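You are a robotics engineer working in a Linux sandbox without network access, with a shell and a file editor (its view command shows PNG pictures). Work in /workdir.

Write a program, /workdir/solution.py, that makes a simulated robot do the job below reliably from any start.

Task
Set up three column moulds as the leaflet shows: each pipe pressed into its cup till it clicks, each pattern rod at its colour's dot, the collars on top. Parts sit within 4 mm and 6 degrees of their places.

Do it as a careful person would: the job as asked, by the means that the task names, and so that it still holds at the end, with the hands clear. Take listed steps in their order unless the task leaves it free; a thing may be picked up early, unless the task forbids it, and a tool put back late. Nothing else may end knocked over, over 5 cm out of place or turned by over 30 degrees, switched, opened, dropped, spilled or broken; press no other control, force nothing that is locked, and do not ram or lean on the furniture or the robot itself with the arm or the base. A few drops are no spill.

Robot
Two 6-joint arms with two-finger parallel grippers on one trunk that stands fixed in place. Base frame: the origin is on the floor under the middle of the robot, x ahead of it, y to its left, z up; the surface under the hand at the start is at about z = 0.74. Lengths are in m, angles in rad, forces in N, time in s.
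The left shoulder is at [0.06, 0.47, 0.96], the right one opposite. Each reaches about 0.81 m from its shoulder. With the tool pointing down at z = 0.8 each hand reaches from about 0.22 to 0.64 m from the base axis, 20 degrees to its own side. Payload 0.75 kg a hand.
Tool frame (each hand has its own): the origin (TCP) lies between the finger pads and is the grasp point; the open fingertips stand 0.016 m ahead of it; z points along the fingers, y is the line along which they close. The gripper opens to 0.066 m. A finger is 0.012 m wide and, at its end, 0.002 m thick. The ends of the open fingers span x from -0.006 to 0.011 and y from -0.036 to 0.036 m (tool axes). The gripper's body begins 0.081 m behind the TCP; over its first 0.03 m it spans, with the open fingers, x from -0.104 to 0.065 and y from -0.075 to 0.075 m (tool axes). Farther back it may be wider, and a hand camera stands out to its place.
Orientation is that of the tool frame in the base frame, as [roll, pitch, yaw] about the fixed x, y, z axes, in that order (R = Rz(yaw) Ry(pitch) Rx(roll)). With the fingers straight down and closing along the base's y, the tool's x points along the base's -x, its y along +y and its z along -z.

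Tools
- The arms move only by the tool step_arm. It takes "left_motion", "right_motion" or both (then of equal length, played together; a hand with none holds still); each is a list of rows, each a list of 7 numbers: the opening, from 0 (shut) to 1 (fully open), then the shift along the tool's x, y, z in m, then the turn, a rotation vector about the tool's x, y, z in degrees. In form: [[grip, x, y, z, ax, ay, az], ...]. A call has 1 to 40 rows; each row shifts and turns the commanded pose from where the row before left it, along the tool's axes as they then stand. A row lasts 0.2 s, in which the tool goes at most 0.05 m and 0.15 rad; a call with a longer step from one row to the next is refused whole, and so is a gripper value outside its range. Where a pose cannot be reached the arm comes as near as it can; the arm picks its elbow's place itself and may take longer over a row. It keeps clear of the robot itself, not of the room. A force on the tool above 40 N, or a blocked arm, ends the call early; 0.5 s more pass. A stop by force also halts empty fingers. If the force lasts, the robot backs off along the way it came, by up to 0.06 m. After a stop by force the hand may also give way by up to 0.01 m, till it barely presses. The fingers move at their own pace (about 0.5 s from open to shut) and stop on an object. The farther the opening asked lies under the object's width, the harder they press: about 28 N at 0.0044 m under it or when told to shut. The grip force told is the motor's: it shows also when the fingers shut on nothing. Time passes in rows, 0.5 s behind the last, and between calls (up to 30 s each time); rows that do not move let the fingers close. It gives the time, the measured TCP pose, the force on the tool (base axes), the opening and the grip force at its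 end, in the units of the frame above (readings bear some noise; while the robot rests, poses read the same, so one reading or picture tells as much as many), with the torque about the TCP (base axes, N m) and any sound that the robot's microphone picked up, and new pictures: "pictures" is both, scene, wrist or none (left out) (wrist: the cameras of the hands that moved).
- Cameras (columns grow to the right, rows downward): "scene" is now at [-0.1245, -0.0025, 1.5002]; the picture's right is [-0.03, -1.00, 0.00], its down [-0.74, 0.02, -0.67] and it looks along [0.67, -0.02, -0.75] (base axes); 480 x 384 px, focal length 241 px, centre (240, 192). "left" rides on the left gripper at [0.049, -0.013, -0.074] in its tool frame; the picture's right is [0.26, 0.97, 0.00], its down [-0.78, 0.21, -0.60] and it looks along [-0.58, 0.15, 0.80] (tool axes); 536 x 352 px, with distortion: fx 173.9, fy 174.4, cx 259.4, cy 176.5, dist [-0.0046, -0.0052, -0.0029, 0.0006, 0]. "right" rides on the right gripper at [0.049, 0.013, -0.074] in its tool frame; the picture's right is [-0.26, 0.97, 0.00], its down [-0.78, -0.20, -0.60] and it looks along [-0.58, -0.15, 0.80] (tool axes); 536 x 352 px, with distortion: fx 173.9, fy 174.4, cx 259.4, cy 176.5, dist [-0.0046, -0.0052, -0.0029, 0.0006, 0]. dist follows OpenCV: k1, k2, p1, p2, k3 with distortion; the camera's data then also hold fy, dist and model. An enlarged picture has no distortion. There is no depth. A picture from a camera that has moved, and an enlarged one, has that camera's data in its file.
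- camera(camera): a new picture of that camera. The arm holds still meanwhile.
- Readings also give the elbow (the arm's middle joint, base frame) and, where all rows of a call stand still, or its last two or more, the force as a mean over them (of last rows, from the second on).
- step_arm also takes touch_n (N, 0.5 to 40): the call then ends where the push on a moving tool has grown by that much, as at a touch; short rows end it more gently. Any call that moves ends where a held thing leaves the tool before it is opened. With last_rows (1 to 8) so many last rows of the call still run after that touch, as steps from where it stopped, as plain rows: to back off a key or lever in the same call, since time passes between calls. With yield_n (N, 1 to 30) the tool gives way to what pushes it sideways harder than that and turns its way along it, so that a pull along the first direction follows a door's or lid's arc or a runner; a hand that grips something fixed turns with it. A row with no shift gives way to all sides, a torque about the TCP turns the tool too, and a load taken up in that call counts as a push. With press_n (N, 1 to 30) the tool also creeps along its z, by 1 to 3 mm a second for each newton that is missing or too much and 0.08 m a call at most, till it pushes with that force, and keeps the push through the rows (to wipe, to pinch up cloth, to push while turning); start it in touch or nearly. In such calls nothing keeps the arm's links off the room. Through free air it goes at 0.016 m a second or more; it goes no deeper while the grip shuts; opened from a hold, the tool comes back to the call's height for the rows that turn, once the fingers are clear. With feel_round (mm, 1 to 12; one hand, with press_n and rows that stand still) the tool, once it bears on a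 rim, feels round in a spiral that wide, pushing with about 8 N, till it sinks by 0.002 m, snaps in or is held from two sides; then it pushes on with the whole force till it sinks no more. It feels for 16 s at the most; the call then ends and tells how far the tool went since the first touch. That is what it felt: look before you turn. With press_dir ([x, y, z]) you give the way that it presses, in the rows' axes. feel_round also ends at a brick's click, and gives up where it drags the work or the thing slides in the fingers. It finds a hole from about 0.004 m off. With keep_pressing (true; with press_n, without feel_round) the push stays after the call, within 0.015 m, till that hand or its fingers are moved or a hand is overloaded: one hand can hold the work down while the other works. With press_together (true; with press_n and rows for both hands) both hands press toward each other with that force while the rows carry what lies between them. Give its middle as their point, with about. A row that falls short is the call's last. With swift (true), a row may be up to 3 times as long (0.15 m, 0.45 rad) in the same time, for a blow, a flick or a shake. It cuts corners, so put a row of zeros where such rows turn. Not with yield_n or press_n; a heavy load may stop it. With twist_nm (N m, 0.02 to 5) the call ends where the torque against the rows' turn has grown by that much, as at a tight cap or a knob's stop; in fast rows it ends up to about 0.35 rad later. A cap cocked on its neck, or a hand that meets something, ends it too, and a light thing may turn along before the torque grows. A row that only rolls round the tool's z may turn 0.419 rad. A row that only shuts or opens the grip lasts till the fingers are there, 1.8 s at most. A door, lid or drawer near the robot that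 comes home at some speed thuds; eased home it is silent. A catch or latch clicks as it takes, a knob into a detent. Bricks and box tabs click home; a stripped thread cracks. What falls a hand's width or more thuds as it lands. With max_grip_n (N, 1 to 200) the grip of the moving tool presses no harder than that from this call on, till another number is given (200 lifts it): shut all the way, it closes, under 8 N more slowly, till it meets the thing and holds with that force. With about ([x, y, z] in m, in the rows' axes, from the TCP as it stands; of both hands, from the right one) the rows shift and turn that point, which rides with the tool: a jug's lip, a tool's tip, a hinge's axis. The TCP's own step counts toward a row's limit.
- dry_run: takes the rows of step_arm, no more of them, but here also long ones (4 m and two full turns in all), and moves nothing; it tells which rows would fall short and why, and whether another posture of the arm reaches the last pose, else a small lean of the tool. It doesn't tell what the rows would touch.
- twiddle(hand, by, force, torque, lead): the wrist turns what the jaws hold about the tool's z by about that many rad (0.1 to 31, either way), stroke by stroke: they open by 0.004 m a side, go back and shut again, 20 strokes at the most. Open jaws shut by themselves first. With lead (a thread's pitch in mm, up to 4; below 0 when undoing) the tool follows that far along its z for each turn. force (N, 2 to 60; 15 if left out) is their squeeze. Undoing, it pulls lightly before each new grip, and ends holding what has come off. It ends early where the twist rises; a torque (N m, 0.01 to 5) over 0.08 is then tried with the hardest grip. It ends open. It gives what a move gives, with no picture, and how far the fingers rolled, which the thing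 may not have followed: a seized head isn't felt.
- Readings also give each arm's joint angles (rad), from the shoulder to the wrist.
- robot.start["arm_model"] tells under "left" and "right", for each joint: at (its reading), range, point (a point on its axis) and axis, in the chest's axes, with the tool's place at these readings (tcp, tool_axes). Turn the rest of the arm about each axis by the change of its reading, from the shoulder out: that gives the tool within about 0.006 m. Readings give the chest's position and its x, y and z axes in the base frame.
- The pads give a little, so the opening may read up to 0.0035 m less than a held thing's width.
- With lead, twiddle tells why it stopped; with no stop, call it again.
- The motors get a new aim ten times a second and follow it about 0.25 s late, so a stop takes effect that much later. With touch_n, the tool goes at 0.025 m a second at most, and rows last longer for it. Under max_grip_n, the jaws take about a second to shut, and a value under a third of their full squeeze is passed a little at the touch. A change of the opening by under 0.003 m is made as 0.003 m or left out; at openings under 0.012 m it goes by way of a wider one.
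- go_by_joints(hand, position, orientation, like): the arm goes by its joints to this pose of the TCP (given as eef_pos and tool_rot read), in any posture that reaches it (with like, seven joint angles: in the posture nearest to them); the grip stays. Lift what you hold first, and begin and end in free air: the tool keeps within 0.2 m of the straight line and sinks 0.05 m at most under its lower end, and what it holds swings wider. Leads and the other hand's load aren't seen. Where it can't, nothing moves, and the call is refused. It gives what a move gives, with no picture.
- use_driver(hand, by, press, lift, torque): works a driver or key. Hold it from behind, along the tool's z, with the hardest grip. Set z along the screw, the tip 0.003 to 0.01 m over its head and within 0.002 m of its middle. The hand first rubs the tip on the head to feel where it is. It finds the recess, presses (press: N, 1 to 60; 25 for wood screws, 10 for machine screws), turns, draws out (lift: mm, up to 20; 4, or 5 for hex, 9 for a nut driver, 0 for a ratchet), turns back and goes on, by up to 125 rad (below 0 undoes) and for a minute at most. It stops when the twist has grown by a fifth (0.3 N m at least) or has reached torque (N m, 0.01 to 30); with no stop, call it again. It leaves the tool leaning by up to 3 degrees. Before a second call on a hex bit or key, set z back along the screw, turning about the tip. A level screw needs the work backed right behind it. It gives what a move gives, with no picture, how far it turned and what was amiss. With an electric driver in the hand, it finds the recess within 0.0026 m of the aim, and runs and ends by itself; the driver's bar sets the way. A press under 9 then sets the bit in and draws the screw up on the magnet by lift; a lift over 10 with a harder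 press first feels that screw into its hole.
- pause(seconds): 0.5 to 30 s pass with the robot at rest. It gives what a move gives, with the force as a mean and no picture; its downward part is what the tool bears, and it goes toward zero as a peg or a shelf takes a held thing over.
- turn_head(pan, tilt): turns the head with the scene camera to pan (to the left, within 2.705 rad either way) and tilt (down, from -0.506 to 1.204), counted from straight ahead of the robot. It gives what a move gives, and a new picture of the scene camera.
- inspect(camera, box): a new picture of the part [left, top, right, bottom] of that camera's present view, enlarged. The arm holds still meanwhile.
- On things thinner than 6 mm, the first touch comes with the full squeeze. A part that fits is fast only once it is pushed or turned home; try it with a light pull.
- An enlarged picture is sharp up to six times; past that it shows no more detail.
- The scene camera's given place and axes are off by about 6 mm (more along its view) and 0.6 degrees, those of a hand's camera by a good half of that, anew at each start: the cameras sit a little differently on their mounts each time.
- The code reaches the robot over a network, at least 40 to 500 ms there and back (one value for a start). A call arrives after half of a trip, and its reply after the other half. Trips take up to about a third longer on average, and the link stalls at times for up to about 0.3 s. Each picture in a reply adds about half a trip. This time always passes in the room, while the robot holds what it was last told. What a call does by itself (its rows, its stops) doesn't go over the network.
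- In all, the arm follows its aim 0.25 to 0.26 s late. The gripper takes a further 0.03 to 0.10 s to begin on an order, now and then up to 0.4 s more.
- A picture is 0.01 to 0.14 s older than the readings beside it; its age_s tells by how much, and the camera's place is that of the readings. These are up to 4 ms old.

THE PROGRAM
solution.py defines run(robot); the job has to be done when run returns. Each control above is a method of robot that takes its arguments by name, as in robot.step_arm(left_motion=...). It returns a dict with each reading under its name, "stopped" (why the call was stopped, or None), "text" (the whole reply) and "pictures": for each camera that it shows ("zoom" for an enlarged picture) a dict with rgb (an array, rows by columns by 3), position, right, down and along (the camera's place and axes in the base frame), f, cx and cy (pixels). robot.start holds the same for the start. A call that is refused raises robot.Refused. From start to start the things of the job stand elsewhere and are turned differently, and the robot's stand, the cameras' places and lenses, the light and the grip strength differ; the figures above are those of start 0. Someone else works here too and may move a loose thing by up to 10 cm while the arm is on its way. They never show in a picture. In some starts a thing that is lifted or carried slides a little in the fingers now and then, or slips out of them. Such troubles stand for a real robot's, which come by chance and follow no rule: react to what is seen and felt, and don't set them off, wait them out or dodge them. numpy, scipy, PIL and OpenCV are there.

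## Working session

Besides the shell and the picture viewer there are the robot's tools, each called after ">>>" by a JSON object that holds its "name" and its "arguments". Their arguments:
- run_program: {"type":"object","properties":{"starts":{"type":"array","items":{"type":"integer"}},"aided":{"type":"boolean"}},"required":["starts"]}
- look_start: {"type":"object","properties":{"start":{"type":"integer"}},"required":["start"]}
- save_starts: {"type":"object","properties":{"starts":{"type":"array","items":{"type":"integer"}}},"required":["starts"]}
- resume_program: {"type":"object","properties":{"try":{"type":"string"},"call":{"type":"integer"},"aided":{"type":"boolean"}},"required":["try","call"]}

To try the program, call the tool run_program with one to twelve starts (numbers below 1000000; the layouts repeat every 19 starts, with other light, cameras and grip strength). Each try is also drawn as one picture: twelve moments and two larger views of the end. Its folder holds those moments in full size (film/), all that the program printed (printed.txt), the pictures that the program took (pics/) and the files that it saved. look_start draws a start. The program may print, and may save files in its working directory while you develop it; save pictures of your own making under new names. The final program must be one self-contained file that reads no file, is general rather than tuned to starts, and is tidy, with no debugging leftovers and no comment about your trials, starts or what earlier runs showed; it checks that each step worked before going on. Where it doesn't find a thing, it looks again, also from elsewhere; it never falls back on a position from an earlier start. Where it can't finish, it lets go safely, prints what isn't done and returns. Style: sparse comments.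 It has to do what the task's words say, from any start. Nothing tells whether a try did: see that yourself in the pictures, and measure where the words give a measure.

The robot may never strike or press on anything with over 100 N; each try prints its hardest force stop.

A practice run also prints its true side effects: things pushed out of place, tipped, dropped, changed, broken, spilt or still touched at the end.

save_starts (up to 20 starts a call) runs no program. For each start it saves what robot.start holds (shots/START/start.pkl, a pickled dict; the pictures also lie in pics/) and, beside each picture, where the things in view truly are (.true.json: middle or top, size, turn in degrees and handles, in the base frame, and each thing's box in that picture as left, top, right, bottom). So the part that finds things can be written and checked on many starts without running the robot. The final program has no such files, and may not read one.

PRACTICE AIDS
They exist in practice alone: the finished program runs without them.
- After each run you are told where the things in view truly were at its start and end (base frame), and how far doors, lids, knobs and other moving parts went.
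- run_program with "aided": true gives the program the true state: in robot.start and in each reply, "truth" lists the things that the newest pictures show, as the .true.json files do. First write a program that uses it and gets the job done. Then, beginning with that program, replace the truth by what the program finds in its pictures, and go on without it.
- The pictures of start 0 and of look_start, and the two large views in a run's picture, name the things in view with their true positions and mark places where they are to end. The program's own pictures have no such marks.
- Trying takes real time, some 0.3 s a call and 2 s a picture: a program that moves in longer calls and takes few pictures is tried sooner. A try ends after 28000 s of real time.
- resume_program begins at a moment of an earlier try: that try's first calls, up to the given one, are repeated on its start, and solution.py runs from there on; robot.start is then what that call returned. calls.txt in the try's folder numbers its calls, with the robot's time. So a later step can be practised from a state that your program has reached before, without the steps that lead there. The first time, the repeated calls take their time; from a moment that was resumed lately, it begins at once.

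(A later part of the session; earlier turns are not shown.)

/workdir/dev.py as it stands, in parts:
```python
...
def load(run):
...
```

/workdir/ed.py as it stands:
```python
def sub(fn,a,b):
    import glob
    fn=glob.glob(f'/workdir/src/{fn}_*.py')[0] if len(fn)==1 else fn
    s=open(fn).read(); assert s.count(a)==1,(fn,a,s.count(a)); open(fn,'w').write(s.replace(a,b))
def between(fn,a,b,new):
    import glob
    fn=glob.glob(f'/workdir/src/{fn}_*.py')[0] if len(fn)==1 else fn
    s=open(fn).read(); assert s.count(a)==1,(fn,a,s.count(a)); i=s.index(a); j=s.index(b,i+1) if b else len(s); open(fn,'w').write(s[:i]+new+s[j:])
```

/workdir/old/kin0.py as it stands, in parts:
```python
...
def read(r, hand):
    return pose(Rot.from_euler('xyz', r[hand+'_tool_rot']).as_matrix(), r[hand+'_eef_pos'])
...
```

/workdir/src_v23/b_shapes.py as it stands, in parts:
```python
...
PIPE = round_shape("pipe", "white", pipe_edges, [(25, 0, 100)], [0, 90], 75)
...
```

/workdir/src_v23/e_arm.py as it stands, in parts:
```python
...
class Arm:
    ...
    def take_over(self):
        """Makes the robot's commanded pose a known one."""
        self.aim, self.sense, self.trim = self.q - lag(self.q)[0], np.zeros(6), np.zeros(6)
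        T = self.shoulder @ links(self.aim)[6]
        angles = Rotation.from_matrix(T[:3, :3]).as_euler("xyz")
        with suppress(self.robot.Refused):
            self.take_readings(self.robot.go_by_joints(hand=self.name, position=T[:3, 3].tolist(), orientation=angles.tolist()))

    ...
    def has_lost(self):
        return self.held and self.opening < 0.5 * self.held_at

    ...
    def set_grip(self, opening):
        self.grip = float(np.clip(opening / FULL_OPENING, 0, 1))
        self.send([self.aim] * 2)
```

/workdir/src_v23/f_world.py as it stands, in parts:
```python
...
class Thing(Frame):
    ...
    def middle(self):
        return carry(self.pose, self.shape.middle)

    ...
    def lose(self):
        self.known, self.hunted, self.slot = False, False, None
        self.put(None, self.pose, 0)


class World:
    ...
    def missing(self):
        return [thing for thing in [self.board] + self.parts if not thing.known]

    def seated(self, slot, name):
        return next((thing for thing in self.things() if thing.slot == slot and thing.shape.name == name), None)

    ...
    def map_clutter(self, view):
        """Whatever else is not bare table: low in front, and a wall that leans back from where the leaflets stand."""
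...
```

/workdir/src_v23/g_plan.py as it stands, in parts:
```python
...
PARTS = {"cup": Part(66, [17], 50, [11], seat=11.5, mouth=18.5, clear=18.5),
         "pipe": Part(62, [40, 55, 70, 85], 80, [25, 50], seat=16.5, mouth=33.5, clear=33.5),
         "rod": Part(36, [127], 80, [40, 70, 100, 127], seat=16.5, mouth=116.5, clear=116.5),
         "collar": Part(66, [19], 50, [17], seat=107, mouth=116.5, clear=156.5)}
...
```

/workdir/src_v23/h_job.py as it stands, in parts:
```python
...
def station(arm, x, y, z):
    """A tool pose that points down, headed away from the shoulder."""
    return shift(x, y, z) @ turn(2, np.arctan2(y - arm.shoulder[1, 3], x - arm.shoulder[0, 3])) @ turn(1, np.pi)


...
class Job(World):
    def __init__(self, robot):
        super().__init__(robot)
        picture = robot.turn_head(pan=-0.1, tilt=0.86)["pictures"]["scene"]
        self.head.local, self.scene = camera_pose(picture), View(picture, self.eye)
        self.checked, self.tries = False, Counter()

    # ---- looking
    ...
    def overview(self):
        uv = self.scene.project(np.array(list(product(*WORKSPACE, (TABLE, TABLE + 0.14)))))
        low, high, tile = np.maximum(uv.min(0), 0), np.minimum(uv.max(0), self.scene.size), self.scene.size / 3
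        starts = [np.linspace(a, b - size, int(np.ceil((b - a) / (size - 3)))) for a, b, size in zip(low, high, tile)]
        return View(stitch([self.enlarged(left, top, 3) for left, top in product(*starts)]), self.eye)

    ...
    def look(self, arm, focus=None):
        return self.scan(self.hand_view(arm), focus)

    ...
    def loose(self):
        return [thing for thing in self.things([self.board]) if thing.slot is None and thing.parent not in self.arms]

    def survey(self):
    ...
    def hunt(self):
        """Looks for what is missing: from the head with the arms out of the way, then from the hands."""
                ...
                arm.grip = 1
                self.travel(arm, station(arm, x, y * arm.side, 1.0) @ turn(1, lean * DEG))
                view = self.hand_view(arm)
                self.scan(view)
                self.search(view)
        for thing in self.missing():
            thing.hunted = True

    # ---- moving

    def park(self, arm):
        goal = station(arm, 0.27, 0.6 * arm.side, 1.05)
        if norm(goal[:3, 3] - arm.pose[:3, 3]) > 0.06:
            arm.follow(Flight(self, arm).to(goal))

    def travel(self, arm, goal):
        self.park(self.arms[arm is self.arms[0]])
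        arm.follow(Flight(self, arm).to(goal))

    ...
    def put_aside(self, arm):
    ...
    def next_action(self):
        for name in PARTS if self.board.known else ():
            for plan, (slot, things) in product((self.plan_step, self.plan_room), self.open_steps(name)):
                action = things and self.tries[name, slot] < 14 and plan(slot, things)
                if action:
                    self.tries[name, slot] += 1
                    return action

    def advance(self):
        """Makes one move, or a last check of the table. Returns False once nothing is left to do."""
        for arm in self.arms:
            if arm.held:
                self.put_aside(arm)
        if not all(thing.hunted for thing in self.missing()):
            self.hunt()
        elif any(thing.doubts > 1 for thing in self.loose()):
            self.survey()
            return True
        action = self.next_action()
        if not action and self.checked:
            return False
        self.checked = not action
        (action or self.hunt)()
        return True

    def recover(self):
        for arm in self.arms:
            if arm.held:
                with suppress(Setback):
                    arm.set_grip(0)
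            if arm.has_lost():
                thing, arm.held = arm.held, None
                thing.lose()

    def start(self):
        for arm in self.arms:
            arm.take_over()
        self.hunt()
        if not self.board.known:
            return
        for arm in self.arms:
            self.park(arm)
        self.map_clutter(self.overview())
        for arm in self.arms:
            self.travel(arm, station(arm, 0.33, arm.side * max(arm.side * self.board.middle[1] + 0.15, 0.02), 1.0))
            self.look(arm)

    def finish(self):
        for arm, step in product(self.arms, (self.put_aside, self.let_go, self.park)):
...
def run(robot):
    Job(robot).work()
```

```bash
cd /workdir && cat src/g_plan.py; cat build.py; cat ed.py
```

```text
# ---------------------------------------------------------------- grasps and paths

class Part:
    """How a kind of part is held and fitted. Heights are in mm over the board's foot, or over the part's own."""

    def __init__(self, gape, grips, tilt, spare_grips, seat, mouth, clear):
        self.gape, self.seat, self.mouth, self.clear = np.array([gape, seat, mouth, clear]) * MM
        self.inside = self.mouth - 3.5 * MM
        self.holds = list(product(grips, range(0, tilt + 1, 10)))
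        self.spare_holds = list(product(spare_grips, range(-165, 181, 15)))


PARTS = {"cup": Part(66, [17], 50, [11], seat=11.5, mouth=18.5, clear=18.5),
         "pipe": Part(62, [40, 55, 70, 85], 80, [25, 50], seat=16.5, mouth=33.5, clear=33.5),
         "rod": Part(36, [127], 80, [40, 70, 100, 127], seat=16.5, mouth=116.5, clear=116.5),
         "collar": Part(66, [19], 50, [17], seat=107, mouth=116.5, clear=156.5)}
SPINS = turn(2, np.arange(0, 360, 5) * DEG)
MARGIN = 0.028


@lru_cache(None)
def holds_of(shape, spare):
    """Poses of the tool in a part's frame; the spare ones serve only to move or turn it on the table."""
    part = PARTS[shape.name]
    holds = [shift(z=height * MM) @ turn(1, np.pi - tilt * DEG) @ shift(*-PINCH)
             for height, tilt in part.holds + (part.spare_holds if spare else [])]
    return [hold for hold in holds if gap([(solid, hold) for solid in HAND_BODY], shape.points) > 12 * MM]


def strain(q):
    room = np.minimum(q - LOW, HIGH - q)
    cost = (1 - np.clip(room / [0.3, 0.12, 0.4, 0.4, 0.45, 0.3], 0, 1)) ** 2 @ [1, 1.5, 2.5, 1, 1.5, 1]
    return np.where(room.min(-1) > 0, cost + 0.12 * q[..., 3] ** 2 + 0.06 * q[..., 5] ** 2, np.inf)


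def gap(solids, points):
    near = points[norm(points - solids[0][1][:3, 3], axis=1) < 0.33]
    return min(solid.distance(carry(inv(T), near)).min() for solid, T in solids) if len(near) else 1.0


def headroom(solids):
    """Height over the table and over the robot's own platform."""
    corners = np.vstack([carry(T, solid.corners) for solid, T in solids])
    return np.minimum(corners[:, 2] - TABLE, np.maximum(corners[:, 0] - PLATFORM_FRONT, corners[:, 2] - PLATFORM_TOP)).min()


def cloud(things):
    return np.vstack([np.zeros((0, 3))] + [carry(thing.pose, thing.shape.points) for thing in things])


def obstacles(world, but):
    return np.vstack([PLATFORM_EDGE, cloud(world.things(but))])


class Site:
    """A place where a part is picked up or put down, with what stands around it."""

    def __init__(self, world, thing, pose, slot=None, shut=False):
        part = PARTS[thing.shape.name]
        snug = world.sockets(slot, thing.shape)
        self.pose, self.slot, self.gape, self.clutter = pose, slot, 0 if shut else part.gape, world.clutter
        self.poses = pose @ (np.vstack([SPINS, PIPE.end_over_end @ SPINS]) if thing.shape is PIPE and pose[2, 2] < 0.9 else SPINS)
        self.rise = 0.025 if slot is None else part.clear - part.seat + 0.01
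        self.others, self.snug = obstacles(world, [thing, *snug]), cloud(snug)
        self.best = {}

    def stance(self, arm, hold):
        """The cost and the tool pose of the best way round to hold the part here."""
        key = arm, hold.tobytes()
        if key not in self.best:
            tools = self.poses @ hold
            lowest = (tools[:, 2, :3] @ HAND_CORNERS.T).min(1) + tools[:, 2, 3]
            tools = tools[(np.abs(tools[:, 2, 1]) < 0.6) & (lowest > TABLE)]
            q = arm.joints_for(tools)
            costs = np.maximum(strain(q), strain(arm.joints_for(shift(z=self.rise + 0.015) @ tools)))
            costs += 3 * tools[:, 2, 1] ** 2 + 0.2 * (1 + tools[:, 2, 2])
            best = np.inf, None
            for i in np.argsort(costs):
                if costs[i] >= best[0]:
                    break
                cost = costs[i] + self.crowding(arm_solids(arm.frames(q[i]), self.gape)[:-1])
                best = (cost, tools[i]) if cost < best[0] else best
            self.best[key] = best
        return self.best[key]

    def crowding(self, solids):
        tips = headroom(solids[:2])
        room = min(headroom(solids[2:]), gap(solids, self.others), gap(solids[4:], self.snug))
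        if tips < -2 * MM or room < 3 * MM:
            return np.inf
        return (4 * max(0, 1 - room / 0.022) ** 2 + 0.7 * max(0, 1 - gap(solids, self.clutter) / 0.015) ** 2
                + 0.4 * max(0, 1 - tips / 0.003))


def fitting_cost(arm, shape, hold):
    """A part is fitted best with an upright hand whose camera sees its lower end."""
    seen = carry(inv(hold @ arm.camera.local), circle(16) * 0.024)
    out = np.clip((np.abs(seen[:, 1]) / seen[:, 2] - 0.85) / 0.15, 0, 1).mean()
    return 1.5 * out + 1 + hold[2, 2]


def site_of(world, thing):
    return Site(world, thing, thing.pose, world.slot_under(thing.shape, thing.pose))


def free_sites(world, thing, poses, count):
    """Places on bare table, near both shoulders and well apart from everything."""
    spots = np.array(list(product(np.arange(0.28, 0.6, 0.015), np.arange(-0.5, 0.4, 0.015))))
    taken = cKDTree(np.vstack([cloud(world.things([thing])), world.clutter])[:, :2])
    room = taken.query(spots)[0]
    reach = np.hypot(spots[:, 0] - 0.06, np.abs(spots[:, 1]) + 0.47)
    chosen = []
    for i in np.argsort(np.maximum(reach, 0.56) - 1.5 * np.minimum(room, 0.085)):
        if room[i] > 0.045 and len(chosen) < count and all(norm(spots[i] - other) > 0.5 / count for other in chosen):
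            chosen.append(spots[i])
    poses = [shift(*spot) @ pose for spot, pose in product(chosen, poses)]
    return [Site(world, thing, pose) for pose in poses if taken.query(carry(pose, thing.shape.points)[:, :2])[0].min() > 0.015]


def cheapest(world, thing, source, targets, bound=np.inf):
    """(cost, arm, hold, target) of the best move from a site; each target comes with the cost that is left from it."""
    best = bound, None, None, None
    for left, target in sorted(targets, key=lambda entry: entry[0]):
        fitted = target.slot is not None
        spare = not fitted and (target.pose[2, 2] < 0.9 or source.pose[2, 2] < 0.9 and thing.moves > 0)
        for arm, hold in product(world.arms, holds_of(thing.shape, spare)):
            cost = left + (fitting_cost(arm, thing.shape, hold) if fitted else 0)
            for site in (source, target):
                if cost < best[0]:
                    cost += site.stance(arm, hold)[0]
            best = (cost, arm, hold, target) if cost < best[0] else best
    return best


def plan_move(world, things, slot):
    """The next move toward filling a slot, if need be by way of the table, standing or lying."""
    best, move = np.inf, None
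    routes = [(thing, site_of(world, thing), [(0, Site(world, thing, world.seat(slot, thing.shape), slot))]) for thing in things]
    for rest, good_enough in ((None, 0), (0, 2), (1, 10)):
        for thing, source, targets in routes if best > good_enough else ():
            if rest in range(len(thing.shape.rests)):
                poses = thing.shape.rests[rest][::2]
                targets += [(cheapest(world, thing, spot, targets, best)[0] + 1.5, spot)
                            for spot in free_sites(world, thing, poses, (10, 4)[rest])]
            cost, arm, hold, target = cheapest(world, thing, source, targets, best)
            if cost < best:
                best, move = cost, (thing, arm, hold, source, target)
    return move


def plan_aside(world, thing):
    """The move that takes a part to bare table."""
    source = site_of(world, thing)
    for poses in thing.shape.rests:
        _, arm, hold, target = cheapest(world, thing, source, [(0, spot) for spot in free_sites(world, thing, poses[::3], 6)])
        if arm:
            return thing, arm, hold, source, target


def plan_roll(world, thing):
    """The arm, the tool pose and the way to roll a lying part toward where it can be grasped."""
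    across, best, roll = unit(cross(thing.pose[:3, 2], UP)), np.inf, None
    for way in (across, -across) if abs(thing.pose[2, 2]) < 0.06 else ():
        there = Site(world, thing, shift(*0.06 * way) @ thing.pose)
        crest = Site(world, thing, shift(*thing.middle + (thing.middle[2] - TABLE) * UP - 0.008 * way), shut=True)
        if world.has_room(thing.shape, there.pose, -5 * MM, [thing]):
            left = min(there.stance(arm, hold)[0] for arm, hold in product(world.arms, holds_of(thing.shape, True)))
            for arm, tilt in product(world.arms, (0, 20, 40)):
                cost, tool = crest.stance(arm, turn(1, np.pi - tilt * DEG) @ shift(-0.003, 0, -0.016))
                if left + cost < best:
                    best, roll = left + cost, (thing, arm, tool, way)
    return roll


class Flight:
    """The way of a hand, and of what it holds, from where it is to a tool pose."""

    def __init__(self, world, arm):
        self.arm, self.points, self.clutter = arm, obstacles(world, [arm.held]), world.clutter
        self.unseen = 0.13 if world.missing() else 0

    def solids(self, q):
        frames, held = self.arm.frames(q), self.arm.held
        load = [(solid, frames[6] @ held.local) for solid in held.shape.solids] if held else []
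        return arm_solids(frames, self.arm.opening)[:-1] + load

    def room(self, q):
        solids = self.solids(q)
        height = headroom(solids)
        return min(max(height + 0.008 - self.unseen, min(height, 0.01)), gap(solids, self.points), gap(solids, self.clutter) + 0.01)

    def raised(self, T, level):
        heights = np.linspace(T[2, 3], level, 1 + int(np.ceil(max(level - T[2, 3], 0) / 0.04)))
        return [np.clip(self.arm.joints_for(shift(z=z - T[2, 3]) @ T), LOW, HIGH) for z in heights]

    def leg(self, start, end):
        """The clearance, the way up and the way down of a crossing on the lowest level that is clear."""
        best = -np.inf, None, None
        for level in np.arange(min(start[2, 3], end[2, 3]), 1.16, 0.03):
            up, down, least = self.raised(start, level), self.raised(end, level)[::-1], MARGIN
            for q in between(up[-1], down[0]):
                least = min(least, self.room(q))
                if least <= best[0]:
                    break
            best = (least, up, down) if least > best[0] + 0.001 else best
            if least >= MARGIN:
                break
        return best

    def exposure(self, path):
        """How far and how high the held part goes, counted more over other things and near the clutter."""
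        held = self.arm.held
        poses = [self.arm.frames(q)[6] @ held.local for a, b in zip(path, path[1:]) for q in between(a, b)]
        middles = np.array([carry(T, held.shape.middle) for T in poses])
        heights = np.array([carry(T, held.shape.points)[:, 2].min() - TABLE for T in poses])
        above = (cKDTree(self.points[:, :2]).query(middles[:, :2])[0] < 0.035) | (cKDTree(self.clutter).query(middles)[0] < 0.11)
        return norm(np.diff(middles, axis=0), axis=1) @ (0.03 + heights + 0.15 * above)[1:]

    def to(self, goal):
        """Joint angles to go through. A held part stays low and goes round things where it can."""
        least, up, down = self.leg(self.arm.pose, goal)
        ways = [(least, up + down)]
        for spot in np.vstack([circle(8) * 0.11, circle(6) * 0.2]) if self.arm.held else ():
            via = shift(*spot) @ shift(z=0.03 - headroom(self.solids(down[-1]))) @ goal
            q = self.arm.joints_for(via)
            if strain(q) < 3 and self.room(q) >= MARGIN:
                first, rise, there = self.leg(self.arm.pose, via)
                second, climb, descent = self.leg(self.arm.frames(there[0])[6], goal)
                ways.append((min(first, second), rise + climb + descent))
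        least, path = min(ways, key=lambda way: self.exposure(way[1]) - 5 * way[0]) if self.arm.held else ways[0]
        if least < 0.003:
            raise Setback("no clear way")
        return path[1:]


def between(a, b):
    return np.linspace(a, b, 3 + int(np.abs(b - a) @ [0.6, 0.5, 0.4, 0.15, 0.25, 0.08] / 0.02))
import sys,os,glob
from dev import source
s=source('[a-y]')
if 'final' not in sys.argv: s+='\n\n'+open('src/z_dev.py').read()
for a in sys.argv[1:]:
    if a.endswith('.py'): s+='\n\n'+open(a).read()
compile(s,'solution.py','exec'); open('solution.py','w').write(s)
os.makedirs('builds',exist_ok=True); n=max(int(os.path.basename(r)[:3]) for r in glob.glob('runs/*'))+1; open(f'builds/{n:03d}.py','w').write(s); print('built for run',n,len(s.splitlines()),'lines')
def sub(fn,a,b):
    import glob
    fn=glob.glob(f'/workdir/src/{fn}_*.py')[0] if len(fn)==1 else fn
    s=open(fn).read(); assert s.count(a)==1,(fn,a,s.count(a)); open(fn,'w').write(s.replace(a,b))
def between(fn,a,b,new):
    import glob
    fn=glob.glob(f'/workdir/src/{fn}_*.py')[0] if len(fn)==1 else fn
    s=open(fn).read(); assert s.count(a)==1,(fn,a,s.count(a)); i=s.index(a); j=s.index(b,i+1) if b else len(s); open(fn,'w').write(s[:i]+new+s[j:])
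```

```bash
cd /workdir && ls runs | tail -5; ls runs/024* | head; d=$(ls -d runs/024*/* | head -1); echo $d; ls $d | head -20; cat t_mc.py | head -60; ls start0/pics; python3 -c "
import json;d=json.load(open('shots/0/pics/000_scene.true.json')) if __import__('os').path.exists('shots/0/pics/000_scene.true.json') else None
print(json.dumps(d)[:1800])"
```

```text
024_start59
024_start60
024_start61
024_start62
024_start63
runs/024_start52:
calls.txt
film
film.png
log.pkl
pics
printed.txt
solution.py

runs/024_start53:
runs/024_start52/calls.txt
runs/024_start52/calls.txt
"""planner only, on random mixes of the known layouts (each part from another layout, jittered)"""
from t_plan import *
exec(source('h'))
B={}
for s in range(19):
    w,v=cached(s); B[s]=(w.board.pose,[t.pose for t in w.parts],w.clutter,w.dots)
w.__class__=Job
def reach(p): return min(norm(p[:2]-a.shoulder[:2,3]) for a in w.arms)
far={}
for s in B:
    for t,p in zip(w.parts,B[s][1]): far[t.shape.name]=max(far.get(t.shape.name,0),reach(carry(p,t.shape.middle)))
print({k:round(x,3) for k,x in far.items()})
for seed in (range(int(sys.argv[1]),int(sys.argv[2])) if len(sys.argv)==3 else eval(sys.argv[1])):
    rng=np.random.default_rng(seed); s=rng.integers(19); board,_,w.clutter,w.dots=B[s]; w.board.lay(board,spread(1,0.2)); w.tries=Counter()
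    for t in w.parts: t.known=False; t.moves=0
    for i,t in enumerate(w.parts):
        for _ in range(500):
            o=rng.integers(19); j=i if i<3 else i//3*3+rng.integers(3); p=B[o][1][j]; m=carry(p,t.shape.middle)
            to=m-B[o][0][:3,3]+board[:3,3]+np.r_[rng.normal(0,0.015,2),0]; to[2]=m[2]; p=shift(*to)@turn(2,rng.uniform(0,6.3))@shift(*-m)@p
            pts=carry(p,t.shape.points)
            if reach(to)<far[t.shape.name]+0.015 and to[0]>0.27 and w.has_room(t.shape,p,-0.018) and cKDTree(w.clutter).query(pts)[0].min()>0.008: break
        t.lay(p,lying_spread(t.shape,p,2,2))
    out=[]; worst=0; t0=time.time(); n=0
    while True:
        a=w.next_action()
        if not a: break
        n+=1
        if a.func==w.roll: t,arm,tool,way=a.args; t.lay(shift(*0.06*way)@t.pose,spread(1,1)); t.moves+=1; out.append('roll'); continue
        t,arm,hold,src,dst=a.args; c=max(src.stance(arm,hold)[0],dst.stance(arm,hold)[0])
        if c>3: out.append('%s%s:%.1f'%(t.shape.name,f'{t.middle[:2].round(2)}',c))
        t.lay(dst.pose,lying_spread(t.shape,dst.pose,2,2)); t.moves+=1; t.slot=dst.slot
    left=['%s %s r%.3f'%(t.shape.name,t.middle.round(3),reach(t.middle)) for t in w.loose() if reach(t.middle)>0.68 or len(w.loose())==1]
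    print(seed,s,'moves',n,'t%.0f'%(time.time()-t0),' '.join(out),'LEFT %s'%left if left else '',flush=True)
    if len(sys.argv)==2:
        for t in w.loose():
            if reach(t.middle)<0.68: continue
            site=site_of(w,t); print('   axis',t.pose[:3,2].round(2))
            for a in w.arms:
                res=[]
                for h,tilt in PARTS[t.shape.name].holds+PARTS[t.shape.name].spare_holds:
                    hold=shift(z=h*MM)@turn(1,np.pi-tilt*DEG)@shift(*-PINCH)
                    if gap([(so,hold) for so in HAND_BODY],t.shape.points)<=12*MM: continue
                    tools=site.poses@hold; ok=(np.abs(tools[:,2,1])<0.6)&((tools[:,2,:3]@HAND_CORNERS.T).min(1)+tools[:,2,3]>TABLE)
                    res.append((float(site.stance(a,hold)[0]),strain(a.joints_for(tools[ok])).min() if ok.any() else np.inf,h,tilt))
                print('   ',a.name,'reachable',[(r[2],r[3]) for r in res if r[1]<np.inf][:8],'feasible',[(round(r[0],1),r[2],r[3]) for r in sorted(res)[:5] if r[0]<np.inf])
000_left.json
000_left.png
000_right.json
000_right.png
000_scene.json
000_scene.png
{"time_s": 0.0, "things": [{"name": "end cup", "centre": [0.401, -0.005, 0.751], "size": [0.058, 0.058, 0.022], "yaw": -88.0, "tilt": 0, "foot_top_z": [0.74, 0.762], "box": [230, 211, 245, 226]}, {"name": "red pattern rod", "centre": [0.57, -0.35, 0.81], "size": [0.042, 0.042, 0.14], "yaw": 99.0, "tilt": 0, "foot_top_z": [0.74, 0.88], "box": [312, 161, 328, 190]}, {"name": "pouring collar", "centre": [0.294, -0.36, 0.754], "size": [0.058, 0.058, 0.028], "yaw": -47.0, "tilt": 0, "foot_top_z": [0.74, 0.768], "box": [331, 232, 350, 249]}, {"name": "end cup", "centre": [0.474, 0.147, 0.751], "size": [0.058, 0.058, 0.022], "yaw": 0.0, "tilt": 0, "foot_top_z": [0.74, 0.762], "box": [191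, 197, 207, 212]}, {"name": "blue pattern rod", "centre": [0.758, -0.365, 0.81], "size": [0.042, 0.042, 0.14], "yaw": 6.0, "tilt": 0, "foot_top_z": [0.74, 0.88], "box": [307, 152, 316, 161]}, {"name": "pouring collar", "centre": [0.418, -0.355, 0.754], "size": [0.058, 0.058, 0.028], "yaw": 41.0, "tilt": 0, "foot_top_z": [0.74, 0.768], "box": [321, 205, 337, 219]}, {"name": "end cup", "centre": [0.596, 0.113, 0.751], "size": [0.058, 0.058, 0.022], "yaw": 149.0, "tilt": 0, "foot_top_z": [0.74, 0.762], "box": [202, 175, 216, 188]}, {"name": "yellow pattern rod", "centre": [0.434, -0.25, 0.81], "size": [0.042, 0.042, 0.14], "yaw": -38.0, "tilt": 0, "foot_top_z": [0.74, 0.88], "box": [295, 187, 309, 216]}, {"name": "pouring collar", "centre": [0.688, -0.448, 0.754], "size": [0.058, 0.058, 0.028], "yaw": 174.0, "tilt": 0, "foot_top_z": [0.74, 0.768], "box": [327, 159, 340, 170]}, {"name": "mould pipe", "centre": [0.326, 0.107, 0.765], "size": [0.05, 0.05, 0.1], "yaw": -124.0, "tilt": 90, "foot_top_z": [0.74, 0.79], "box": [191, 220, 220, 250]}, {"name": "mould pipe", "centre": [0.567, 0.22, 0.765], "
```

```bash
cd /workdir && python3 -c "
import json;d=json.load(open('shots/0/pics/000_scene.true.json'))
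for t in d['things']: print({k:v for k,v in t.items() if k not in('box',)})
print([k for k in d])"; cat src/z_dev.py | head -80; ls x_*.py; ls
```

```text
{'name': 'end cup', 'centre': [0.401, -0.005, 0.751], 'size': [0.058, 0.058, 0.022], 'yaw': -88.0, 'tilt': 0, 'foot_top_z': [0.74, 0.762]}
{'name': 'red pattern rod', 'centre': [0.57, -0.35, 0.81], 'size': [0.042, 0.042, 0.14], 'yaw': 99.0, 'tilt': 0, 'foot_top_z': [0.74, 0.88]}
{'name': 'pouring collar', 'centre': [0.294, -0.36, 0.754], 'size': [0.058, 0.058, 0.028], 'yaw': -47.0, 'tilt': 0, 'foot_top_z': [0.74, 0.768]}
{'name': 'end cup', 'centre': [0.474, 0.147, 0.751], 'size': [0.058, 0.058, 0.022], 'yaw': 0.0, 'tilt': 0, 'foot_top_z': [0.74, 0.762]}
{'name': 'blue pattern rod', 'centre': [0.758, -0.365, 0.81], 'size': [0.042, 0.042, 0.14], 'yaw': 6.0, 'tilt': 0, 'foot_top_z': [0.74, 0.88]}
{'name': 'pouring collar', 'centre': [0.418, -0.355, 0.754], 'size': [0.058, 0.058, 0.028], 'yaw': 41.0, 'tilt': 0, 'foot_top_z': [0.74, 0.768]}
{'name': 'end cup', 'centre': [0.596, 0.113, 0.751], 'size': [0.058, 0.058, 0.022], 'yaw': 149.0, 'tilt': 0, 'foot_top_z': [0.74, 0.762]}
{'name': 'yellow pattern rod', 'centre': [0.434, -0.25, 0.81], 'size': [0.042, 0.042, 0.14], 'yaw': -38.0, 'tilt': 0, 'foot_top_z': [0.74, 0.88]}
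{'name': 'pouring collar', 'centre': [0.688, -0.448, 0.754], 'size': [0.058, 0.058, 0.028], 'yaw': 174.0, 'tilt': 0, 'foot_top_z': [0.74, 0.768]}
{'name': 'mould pipe', 'centre': [0.326, 0.107, 0.765], 'size': [0.05, 0.05, 0.1], 'yaw': -124.0, 'tilt': 90, 'foot_top_z': [0.74, 0.79]}
{'name': 'mould pipe', 'centre': [0.567, 0.22, 0.765], 'size': [0.05, 0.05, 0.1], 'yaw': 117.0, 'tilt': 90, 'foot_top_z': [0.74, 0.79]}
{'name': 'mould pipe', 'centre': [0.686, 0.191, 0.765], 'size': [0.05, 0.05, 0.1], 'yaw': 166.0, 'tilt': 90, 'foot_top_z': [0.74, 0.79]}
{'name': 'letter t', 'centre': [0.562, 0.324, 0.759], 'size': [0.013, 0.02, 0.026], 'yaw': -90.0, 'tilt': 0, 'foot_top_z': [0.746, 0.772]}
{'name': 'letter r', 'centre': [0.562, 0.366, 0.759], 'size': [0.013, 0.02, 0.026], 'yaw': -90.0, 'tilt': 0, 'foot_top_z': [0.746, 0.772]}
{'name': 'brass letter holder', 'centre': [0.453, 0.45, 0.76], 'size': [0.164, 0.072, 0.041], 'yaw': -90.0, 'tilt': 0, 'foot_top_z': [0.74, 0.781]}
{'name': 'letter e', 'centre': [0.606, 0.324, 0.759], 'size': [0.013, 0.02, 0.026], 'yaw': -90.0, 'tilt': 0, 'foot_top_z': [0.746, 0.772]}
['time_s', 'things']
import pickle as _pickle, time as _time, traceback as _tb, sys as _sys
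_run = run
_LOG = [None]
class _Log:
    def __init__(s, robot):
        s._r = robot; s.Refused = robot.Refused; s.start = robot.start; s._f = open('log.pkl', 'wb'); s._n = 0; s._t = _time.time()
        if len(robot.start.get('pictures') or {}) < 3:
            s.start = dict(robot.pause(seconds=0.5)); s.start['pictures'] = {c: robot.camera(camera=c)['pictures'][c] for c in ('scene', 'left', 'right')}
        s._put('start', {}, s.start); _LOG[0] = s
    def _put(s, name, kw, r):
        if isinstance(r, dict):
            r = dict(r); r['pictures'] = {c: {k: (cv2.imencode('.png', v)[1] if k == 'rgb' else v) for k, v in p.items()} for c, p in (r.get('pictures') or {}).items()}
        _pickle.dump((name, kw, r, _time.time() - s._t), s._f); s._f.flush()
    def __getattr__(s, name):
        def f(**kw):
            s._n += 1
            try: r = getattr(s._r, name)(**kw)
            except s.Refused as e:
                s._put(name, kw, str(e)); raise
            s._put(name, kw, r); return r
        return f
def _note(kind, **kw):
    if _LOG[0]: _LOG[0]._put('#' + kind, kw, None)
def _stack():
    f = _sys._getframe(2); out = []
    while f: out.append(f.f_code.co_name); f = f.f_back
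    return [n for n in out[::-1] if n not in ('run', 'work', '<module>', 'g', '<lambda>', '_track', '_follow')][-5:]
_Fit = Fit; _last = [None]
class Fit(_Fit):
    def __init__(s, *a, **k): _Fit.__init__(s, *a, **k); _last[0] = s
_track0 = World.track
def _track(w, view, thing, *a, **k):
    r = _track0(w, view, thing, *a, **k); f = _last[0]
    if f.share > 0.05:
        A = [w.board] + w.parts; J = thing.jacobian_from(w.board)
        _note('track', i=A.index(thing), r=r, q=f.quality, share=f.share, surprise=f.surprise, pose=thing.pose, fit=f.pose, cam=view.camera.pose, board=w.board.pose,
              all=[t.pose for t in A], held=thing.local if thing.parent in w.arms else None, slot=thing.slot, uv=f.edges.uv.astype('f4'), found=f.found, sd=np.sqrt(np.abs(np.diag(J @ w.belief.cov @ J.T))), size=view.size, stack=_stack())
    return r
World.track = _track
_follow0 = Arm.follow
def _follow(a, path, *r, **k):
    q0, T0, trim = a.q, a.pose, a.trim.copy()
    try: return _follow0(a, path, *r, **k)
    finally: _note('follow', arm=a.name, q0=q0, want=np.array(path[-1]), q=a.q, aim=a.aim, sense=a.sense, trim=trim, T0=T0, T=a.pose, Twant=a.frames(np.array(path[-1]))[6], k=dict(k, r=r), err=a.errors, stack=_stack())
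Arm.follow = _follow
_press0 = Arm.press
def _press(a, force):
    try: _press0(a, force)
    finally: _note('press', force=force, heard=a.held.clicked)
Arm.press = _press
def run(robot):
    try: _run(_Log(robot))
    except Exception: print(_tb.format_exc()[-900:])
_search0 = World.search
def _search(w, view, **kw):
    M = w.missing(); t0 = _time.process_time(); _search0(w, view, **kw); A = [w.board] + w.parts
    if M: _note('search', i=[A.index(t) for t in M], known=[t.known for t in M], pose=[t.pose for t in M], middle=[t.middle for t in M], board=w.board.pose, head=view.camera is w.eye, t=_time.process_time() - t0,
                all=[t.pose for t in A], allknown=[t.known for t in A], slots=[t.slot for t in A], cam=view.camera.pose, clutter=w.clutter.astype('f4'), dots=w.dots, q=[a.q for a in w.arms])
World.search = _search
_carry0 = Job.carry_out
def _carry(j, thing, arm, hold, source, target):
    _note('move', i=([j.board] + j.parts).index(thing), arm=arm.name, hold=hold, src=source.pose, dst=target.pose, slot=target.slot, cost=(source.stance(arm, hold)[0], target.stance(arm, hold)[0]), board=j.board.pose)
    try: _carry0(j, thing, arm, hold, source, target)
    except Setback as e: _note('setback', why=str(e)); raise
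Job.carry_out = _carry
_roll0 = Job.roll
def _roll(j, thing, arm, tool, way):
    print('roll', arm.name, thing.middle.round(3), way.round(2), tool[:3, 2].round(2)); _roll0(j, thing, arm, tool, way)
Job.roll = _roll
_adv1 = Job.advance
def _advance(j):
    try: return _adv1(j)
    except Setback: raise
    except Exception: print(_tb.format_exc()[-500:]); raise
Job.advance = _advance
x_drop.py
x_flip.py
x_stop.py
a.txt
a1.txt
a2.txt
b.txt
b1.txt
b2.txt
ba.py
ba0.pkl
build.py
builds
cache
cal.py
crop.py
dev.py
ed.py
ends.py
fing.py
fing2.py
lay.py
lay2.py
m.png
m0.png
m12.png
m16.png
m2.png
m5.png
m6.png
mc1.txt
mc2.txt
mont.py
o1.txt
o2.txt
ok.py
old
pics
plot.py
rep.py
rp.py
runs
s1.txt
s2.txt
shots
solution.py
src
src_v10
src_v13
src_v16
src_v21
src_v23
start0
t.py
t1.txt
t_all.py
t_col.py
t_cov.py
t_cover.py
t_cup.py
t_cup2.py
t_dbg.py
t_ent.py
t_fly.py
t_fp.py
t_lag.py
t_ls.py
t_mc.py
t_miss.py
t_none.py
t_plan.py
t_plat.py
t_re.py
t_relay.py
t_res.py
t_rim.py
t_side.py
t_sum.py
t_survey.py
t_trk.py
t_why.py
t_zoom.py
tr.py
viz.py
x_drop.py
x_flip.py
x_stop.py
```

```bash
cd /workdir && python3 - <<'EOF'
from ed import *
sub('h','''        self.checked, self.tries = False, Counter()
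''','''        self.mapped = self.checked = self.ended = False
        self.tries, self.setbacks = Counter(), 0
''')
sub('h','''    # ---- moving

''','''    def get_bearings(self):
        """Maps what else stands on the table, and shows the board to the camera of each hand."""
        for arm in self.arms:
            self.park(arm)
        self.map_clutter(self.overview())
        self.mapped = True
        for arm in self.arms:
            self.travel(arm, station(arm, 0.33, arm.side * max(arm.side * self.board.middle[1] + 0.15, 0.02), 1.0))
            self.look(arm)

    # ---- moving

''')
between('h','    def advance(self):','def run(robot):','''    def advance(self):
        """Makes one move, or a last check of the table."""
        for arm in self.arms:
            if arm.held:
                self.put_aside(arm)
        if not all(thing.hunted for thing in self.missing()):
            self.hunt()
        elif any(thing.doubts > 1 for thing in self.loose()):
            return self.survey()
        if self.board.known and not self.mapped:
            return self.get_bearings()
        action = self.next_action()
        self.ended, self.checked = self.checked and not action, not action
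        if not self.ended:
            (action or self.hunt)()

    def attempt(self, step, *arguments):
        """Runs a step. Where it fails, tells why and feels what the hands still hold."""
        try:
            step(*arguments)
        except Exception as why:
            print("planning anew:", why)
            self.setbacks += 1
            for arm in self.arms:
                if arm.held:
                    with suppress(Setback, self.robot.Refused):
                        arm.set_grip(0)
                if arm.has_lost():
                    thing, arm.held = arm.held, None
                    thing.lose()

    def finish(self):
        for arm in self.arms:
            for step in (self.put_aside, self.let_go):
                if arm.held:
                    self.attempt(step, arm)
            self.attempt(self.park, arm)
        for name, slot in product(PARTS, range(3)):
            thing = self.seated(slot, name)
            if not thing:
                print(f"not done: the {name} of mould {slot + 1} from the left is not in place")
            elif thing.shape is PIPE and not thing.clicked:
                print(f"not done: the pipe of mould {slot + 1} from the left has not clicked")

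    def work(self):
        for arm in self.arms:
            arm.take_over()
        for _ in range(120):
            self.attempt(self.advance)
            if self.ended or self.setbacks > 30:
                break
        self.finish()


''')
sub('g','product(world.arms, (0, 20, 40))','product(world.arms, (0, 20, 40, 55))')
EOF
export OMP_NUM_THREADS=1; (timeout 560 python3 t_mc.py "[5,28,189,193]" 2>&1 | cut -c1-260 > a.txt &) ; timeout 560 python3 t_mc.py "[15,47,51,63,81]" 2>&1 | cut -c1-260 | grep -v "^  " ; sleep 5; grep -v "^  " a.txt
```

```text
{'rod': np.float64(0.743), 'collar': np.float64(0.723), 'cup': np.float64(0.703), 'pipe': np.float64(0.736)}
15 17 moves 15 t7  LEFT ['collar [ 0.76 -0.26  0.75] r0.734']
47 1 moves 15 t8  LEFT ['collar [ 0.78 -0.31  0.75] r0.738']
51 7 moves 14 t5  LEFT ['collar [ 0.8  -0.47  0.75] r0.735']
63 8 moves 13 t3  LEFT ['collar [ 0.79 -0.38  0.75] r0.736']
81 1 moves 15 t5  LEFT ['collar [ 0.77 -0.3   0.75] r0.735']
```

```bash
cd /workdir && sleep 60; cat a.txt; ps aux | grep t_mc | head -3
```

```text
{'rod': np.float64(0.743), 'collar': np.float64(0.723), 'cup': np.float64(0.703), 'pipe': np.float64(0.736)}
5 12 moves 15 t16 cup[ 0.63 -0.05]:3.8 roll 
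28 12 moves 17 t13 roll 
189 7 moves 16 t10 roll 
193 12 moves 15 t8 roll 
agent     8150  0.0  0.0   4320  2672 ?        S    02:09   0:00 grep t_mc
```

```bash
cd /workdir && tail -62 src/h_job.py && python3 build.py final && python3 - <<'EOF'
import ast,re,collections
s=open('solution.py').read()
print('max line',max(len(l) for l in s.splitlines()), 'n>130',sum(len(l)>130 for l in s.splitlines()))
t=ast.parse(s)
names=collections.Counter(re.findall(r'[A-Za-z_]\w*',s))
defs=[n.name for n in ast.walk(t) if isinstance(n,(ast.FunctionDef,ast.ClassDef))]
defs+=[x.id for n in t.body if isinstance(n,ast.Assign) for tt in n.targets for x in ast.walk(tt) if isinstance(x,ast.Name)]
defs+=[a.asname or a.name for n in t.body if isinstance(n,(ast.Import,ast.ImportFrom)) for a in n.names]
print('unused',[d for d in defs if names[d]<2 and d not in('run','__init__')])
attrs={n.attr for n in ast.walk(t) if isinstance(n,ast.Attribute) and isinstance(n.ctx,ast.Store)}
loads={n.attr for n in ast.walk(t) if isinstance(n,ast.Attribute) and isinstance(n.ctx,ast.Load)}
print('attrs never read',attrs-loads)
for f in ast.walk(t):
    if isinstance(f,ast.FunctionDef):
        st={n.id for n in ast.walk(f) if isinstance(n,ast.Name) and isinstance(n.ctx,ast.Store)}|{a.arg for a in f.args.args}
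        ld={n.id for n in ast.walk(f) if isinstance(n,ast.Name) and isinstance(n.ctx,ast.Load)}
        u=st-ld-{'_','self'}
        if u: print(f.name,u)
print([l.strip() for l in s.splitlines() if 'print(' in l or 'open(' in l or 'truth' in l])
EOF
grep -n "#" solution.py
```

```text
            for plan, (slot, things) in product((self.plan_step, self.plan_room), self.open_steps(name)):
                action = things and self.tries[name, slot] < 14 and plan(slot, things)
                if action:
                    self.tries[name, slot] += 1
                    return action

    def advance(self):
        """Makes one move, or a last check of the table."""
        for arm in self.arms:
            if arm.held:
                self.put_aside(arm)
        if not all(thing.hunted for thing in self.missing()):
            self.hunt()
        elif any(thing.doubts > 1 for thing in self.loose()):
            return self.survey()
        if self.board.known and not self.mapped:
            return self.get_bearings()
        action = self.next_action()
        self.ended, self.checked = self.checked and not action, not action
        if not self.ended:
            (action or self.hunt)()

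    def attempt(self, step, *arguments):
        """Runs a step. Where it fails, tells why and feels what the hands still hold."""
        try:
            step(*arguments)
        except Exception as why:
            print("planning anew:", why)
            self.setbacks += 1
            for arm in self.arms:
                if arm.held:
                    with suppress(Setback, self.robot.Refused):
                        arm.set_grip(0)
                if arm.has_lost():
                    thing, arm.held = arm.held, None
                    thing.lose()

    def finish(self):
        for arm in self.arms:
            for step in (self.put_aside, self.let_go):
                if arm.held:
                    self.attempt(step, arm)
            self.attempt(self.park, arm)
        for name, slot in product(PARTS, range(3)):
            thing = self.seated(slot, name)
            if not thing:
                print(f"not done: the {name} of mould {slot + 1} from the left is not in place")
            elif thing.shape is PIPE and not thing.clicked:
                print(f"not done: the pipe of mould {slot + 1} from the left has not clicked")

    def work(self):
        for arm in self.arms:
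            arm.take_over()
        for _ in range(120):
            self.attempt(self.advance)
            if self.ended or self.setbacks > 30:
                break
        self.finish()


def run(robot):
    Job(robot).work()
built for run 25 1702 lines
max line 141 n>130 6
unused []
attrs never read {'miss', 'found'}
fitting_cost {'shape'}
over {'arm'}
['print("planning anew:", why)', 'print(f"not done: the {name} of mould {slot + 1} from the left is not in place")', 'print(f"not done: the pipe of mould {slot + 1} from the left has not clicked")']
21:# ---------------------------------------------------------------- geometry
116:# ---------------------------------------------------------------- kinematics
159:# ---------------------------------------------------------------- shapes
219:    # in the hand's shadow the white wall may be darker than what lies behind it
336:# ---------------------------------------------------------------- one Kalman filter over all poses
400:# ---------------------------------------------------------------- pictures
603:# ---------------------------------------------------------------- an arm: where it truly is, and how to move it
629:        # joint reading errors: six lasting ones, and six that change with the posture
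749:# ---------------------------------------------------------------- the things on the table
921:        # a cup's outline is the same either way up, so it counts as upright till it is seen from close by
1013:# ---------------------------------------------------------------- grasps and paths
1252:# ---------------------------------------------------------------- the job
1298:    # ---- looking
1386:    # ---- moving
1531:    # ---- the moulds
```

```bash
cd /workdir && awk 'length>130 {print FILENAME": "FNR": "$0}' src/[a-y]_*.py; grep -n "over(\|fitting_cost(\|check_mount(" src/[a-y]_*.py | cut -c1-170; grep -ln "\.found\|\.miss\b\|fitting_cost\|over(" *.py
```

```text
src/d_vision.py: 11:             "teal": lambda: (r < 0.7 * g) & (b < 1.1 * g) & (b > 0.6 * g), "wood": lambda: (b < 0.72 * r) & (g > 0.68 * r) & (r > 0.8),
src/d_vision.py: 13:             "yellow": lambda: (b < 0.45 * r) & (g > 0.65 * r), "table": lambda: (bottom > 0.82 * top) & (bottom > 0.5) & (top < 1.3)}[tint]()
src/f_world.py: 69:         return all(solid.distance(carry(inv(T), points)).min() > -overlap for thing in self.things(but) for solid, T in thing.solids())
src/g_plan.py: 190:         return min(max(height + 0.008 - self.unseen, min(height, 0.01)), gap(solids, self.points), gap(solids, self.clutter) + 0.01)
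src/h_job.py: 179:         if norm(carry(thing.pose - site.pose, thing.shape.middle)) > 0.015 or angle(thing.pose[:3, 2], site.pose[:3, 2]) > 9 * DEG:
src/h_job.py: 250:             site = min(sites, key=lambda site: site.stance(arm, hold)[0] + 3 * norm(site.pose[:3, 3] - thing.middle), default=None)
src/e_arm.py:70:    def take_over(self):
src/e_arm.py:98:                self.take_over()
src/e_arm.py:101:                self.take_over()
src/f_world.py:27:    def turn_over(self):
src/f_world.py:116:    def check_mount(self, view, arm):
src/g_plan.py:95:def fitting_cost(arm, shape, hold):
src/g_plan.py:127:            cost = left + (fitting_cost(arm, thing.shape, hold) if fitted else 0)
src/h_job.py:18:def over(arm, thing, tool, margin):
src/h_job.py:66:            self.check_mount(view, arm)
src/h_job.py:148:            thing.turn_over()
src/h_job.py:176:        self.travel(arm, over(arm, thing, thing.pose @ hold, 0.035))
src/h_job.py:181:        self.reach(arm, thing, lambda: over(arm, thing, thing.pose @ hold, 0.008))
src/h_job.py:228:        arm.glide(over(arm, thing, arm.pose, 0.03))
src/h_job.py:442:            arm.take_over()
solution.py
t_col.py
t_cover.py
t_zoom.py
x_flip.py
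```

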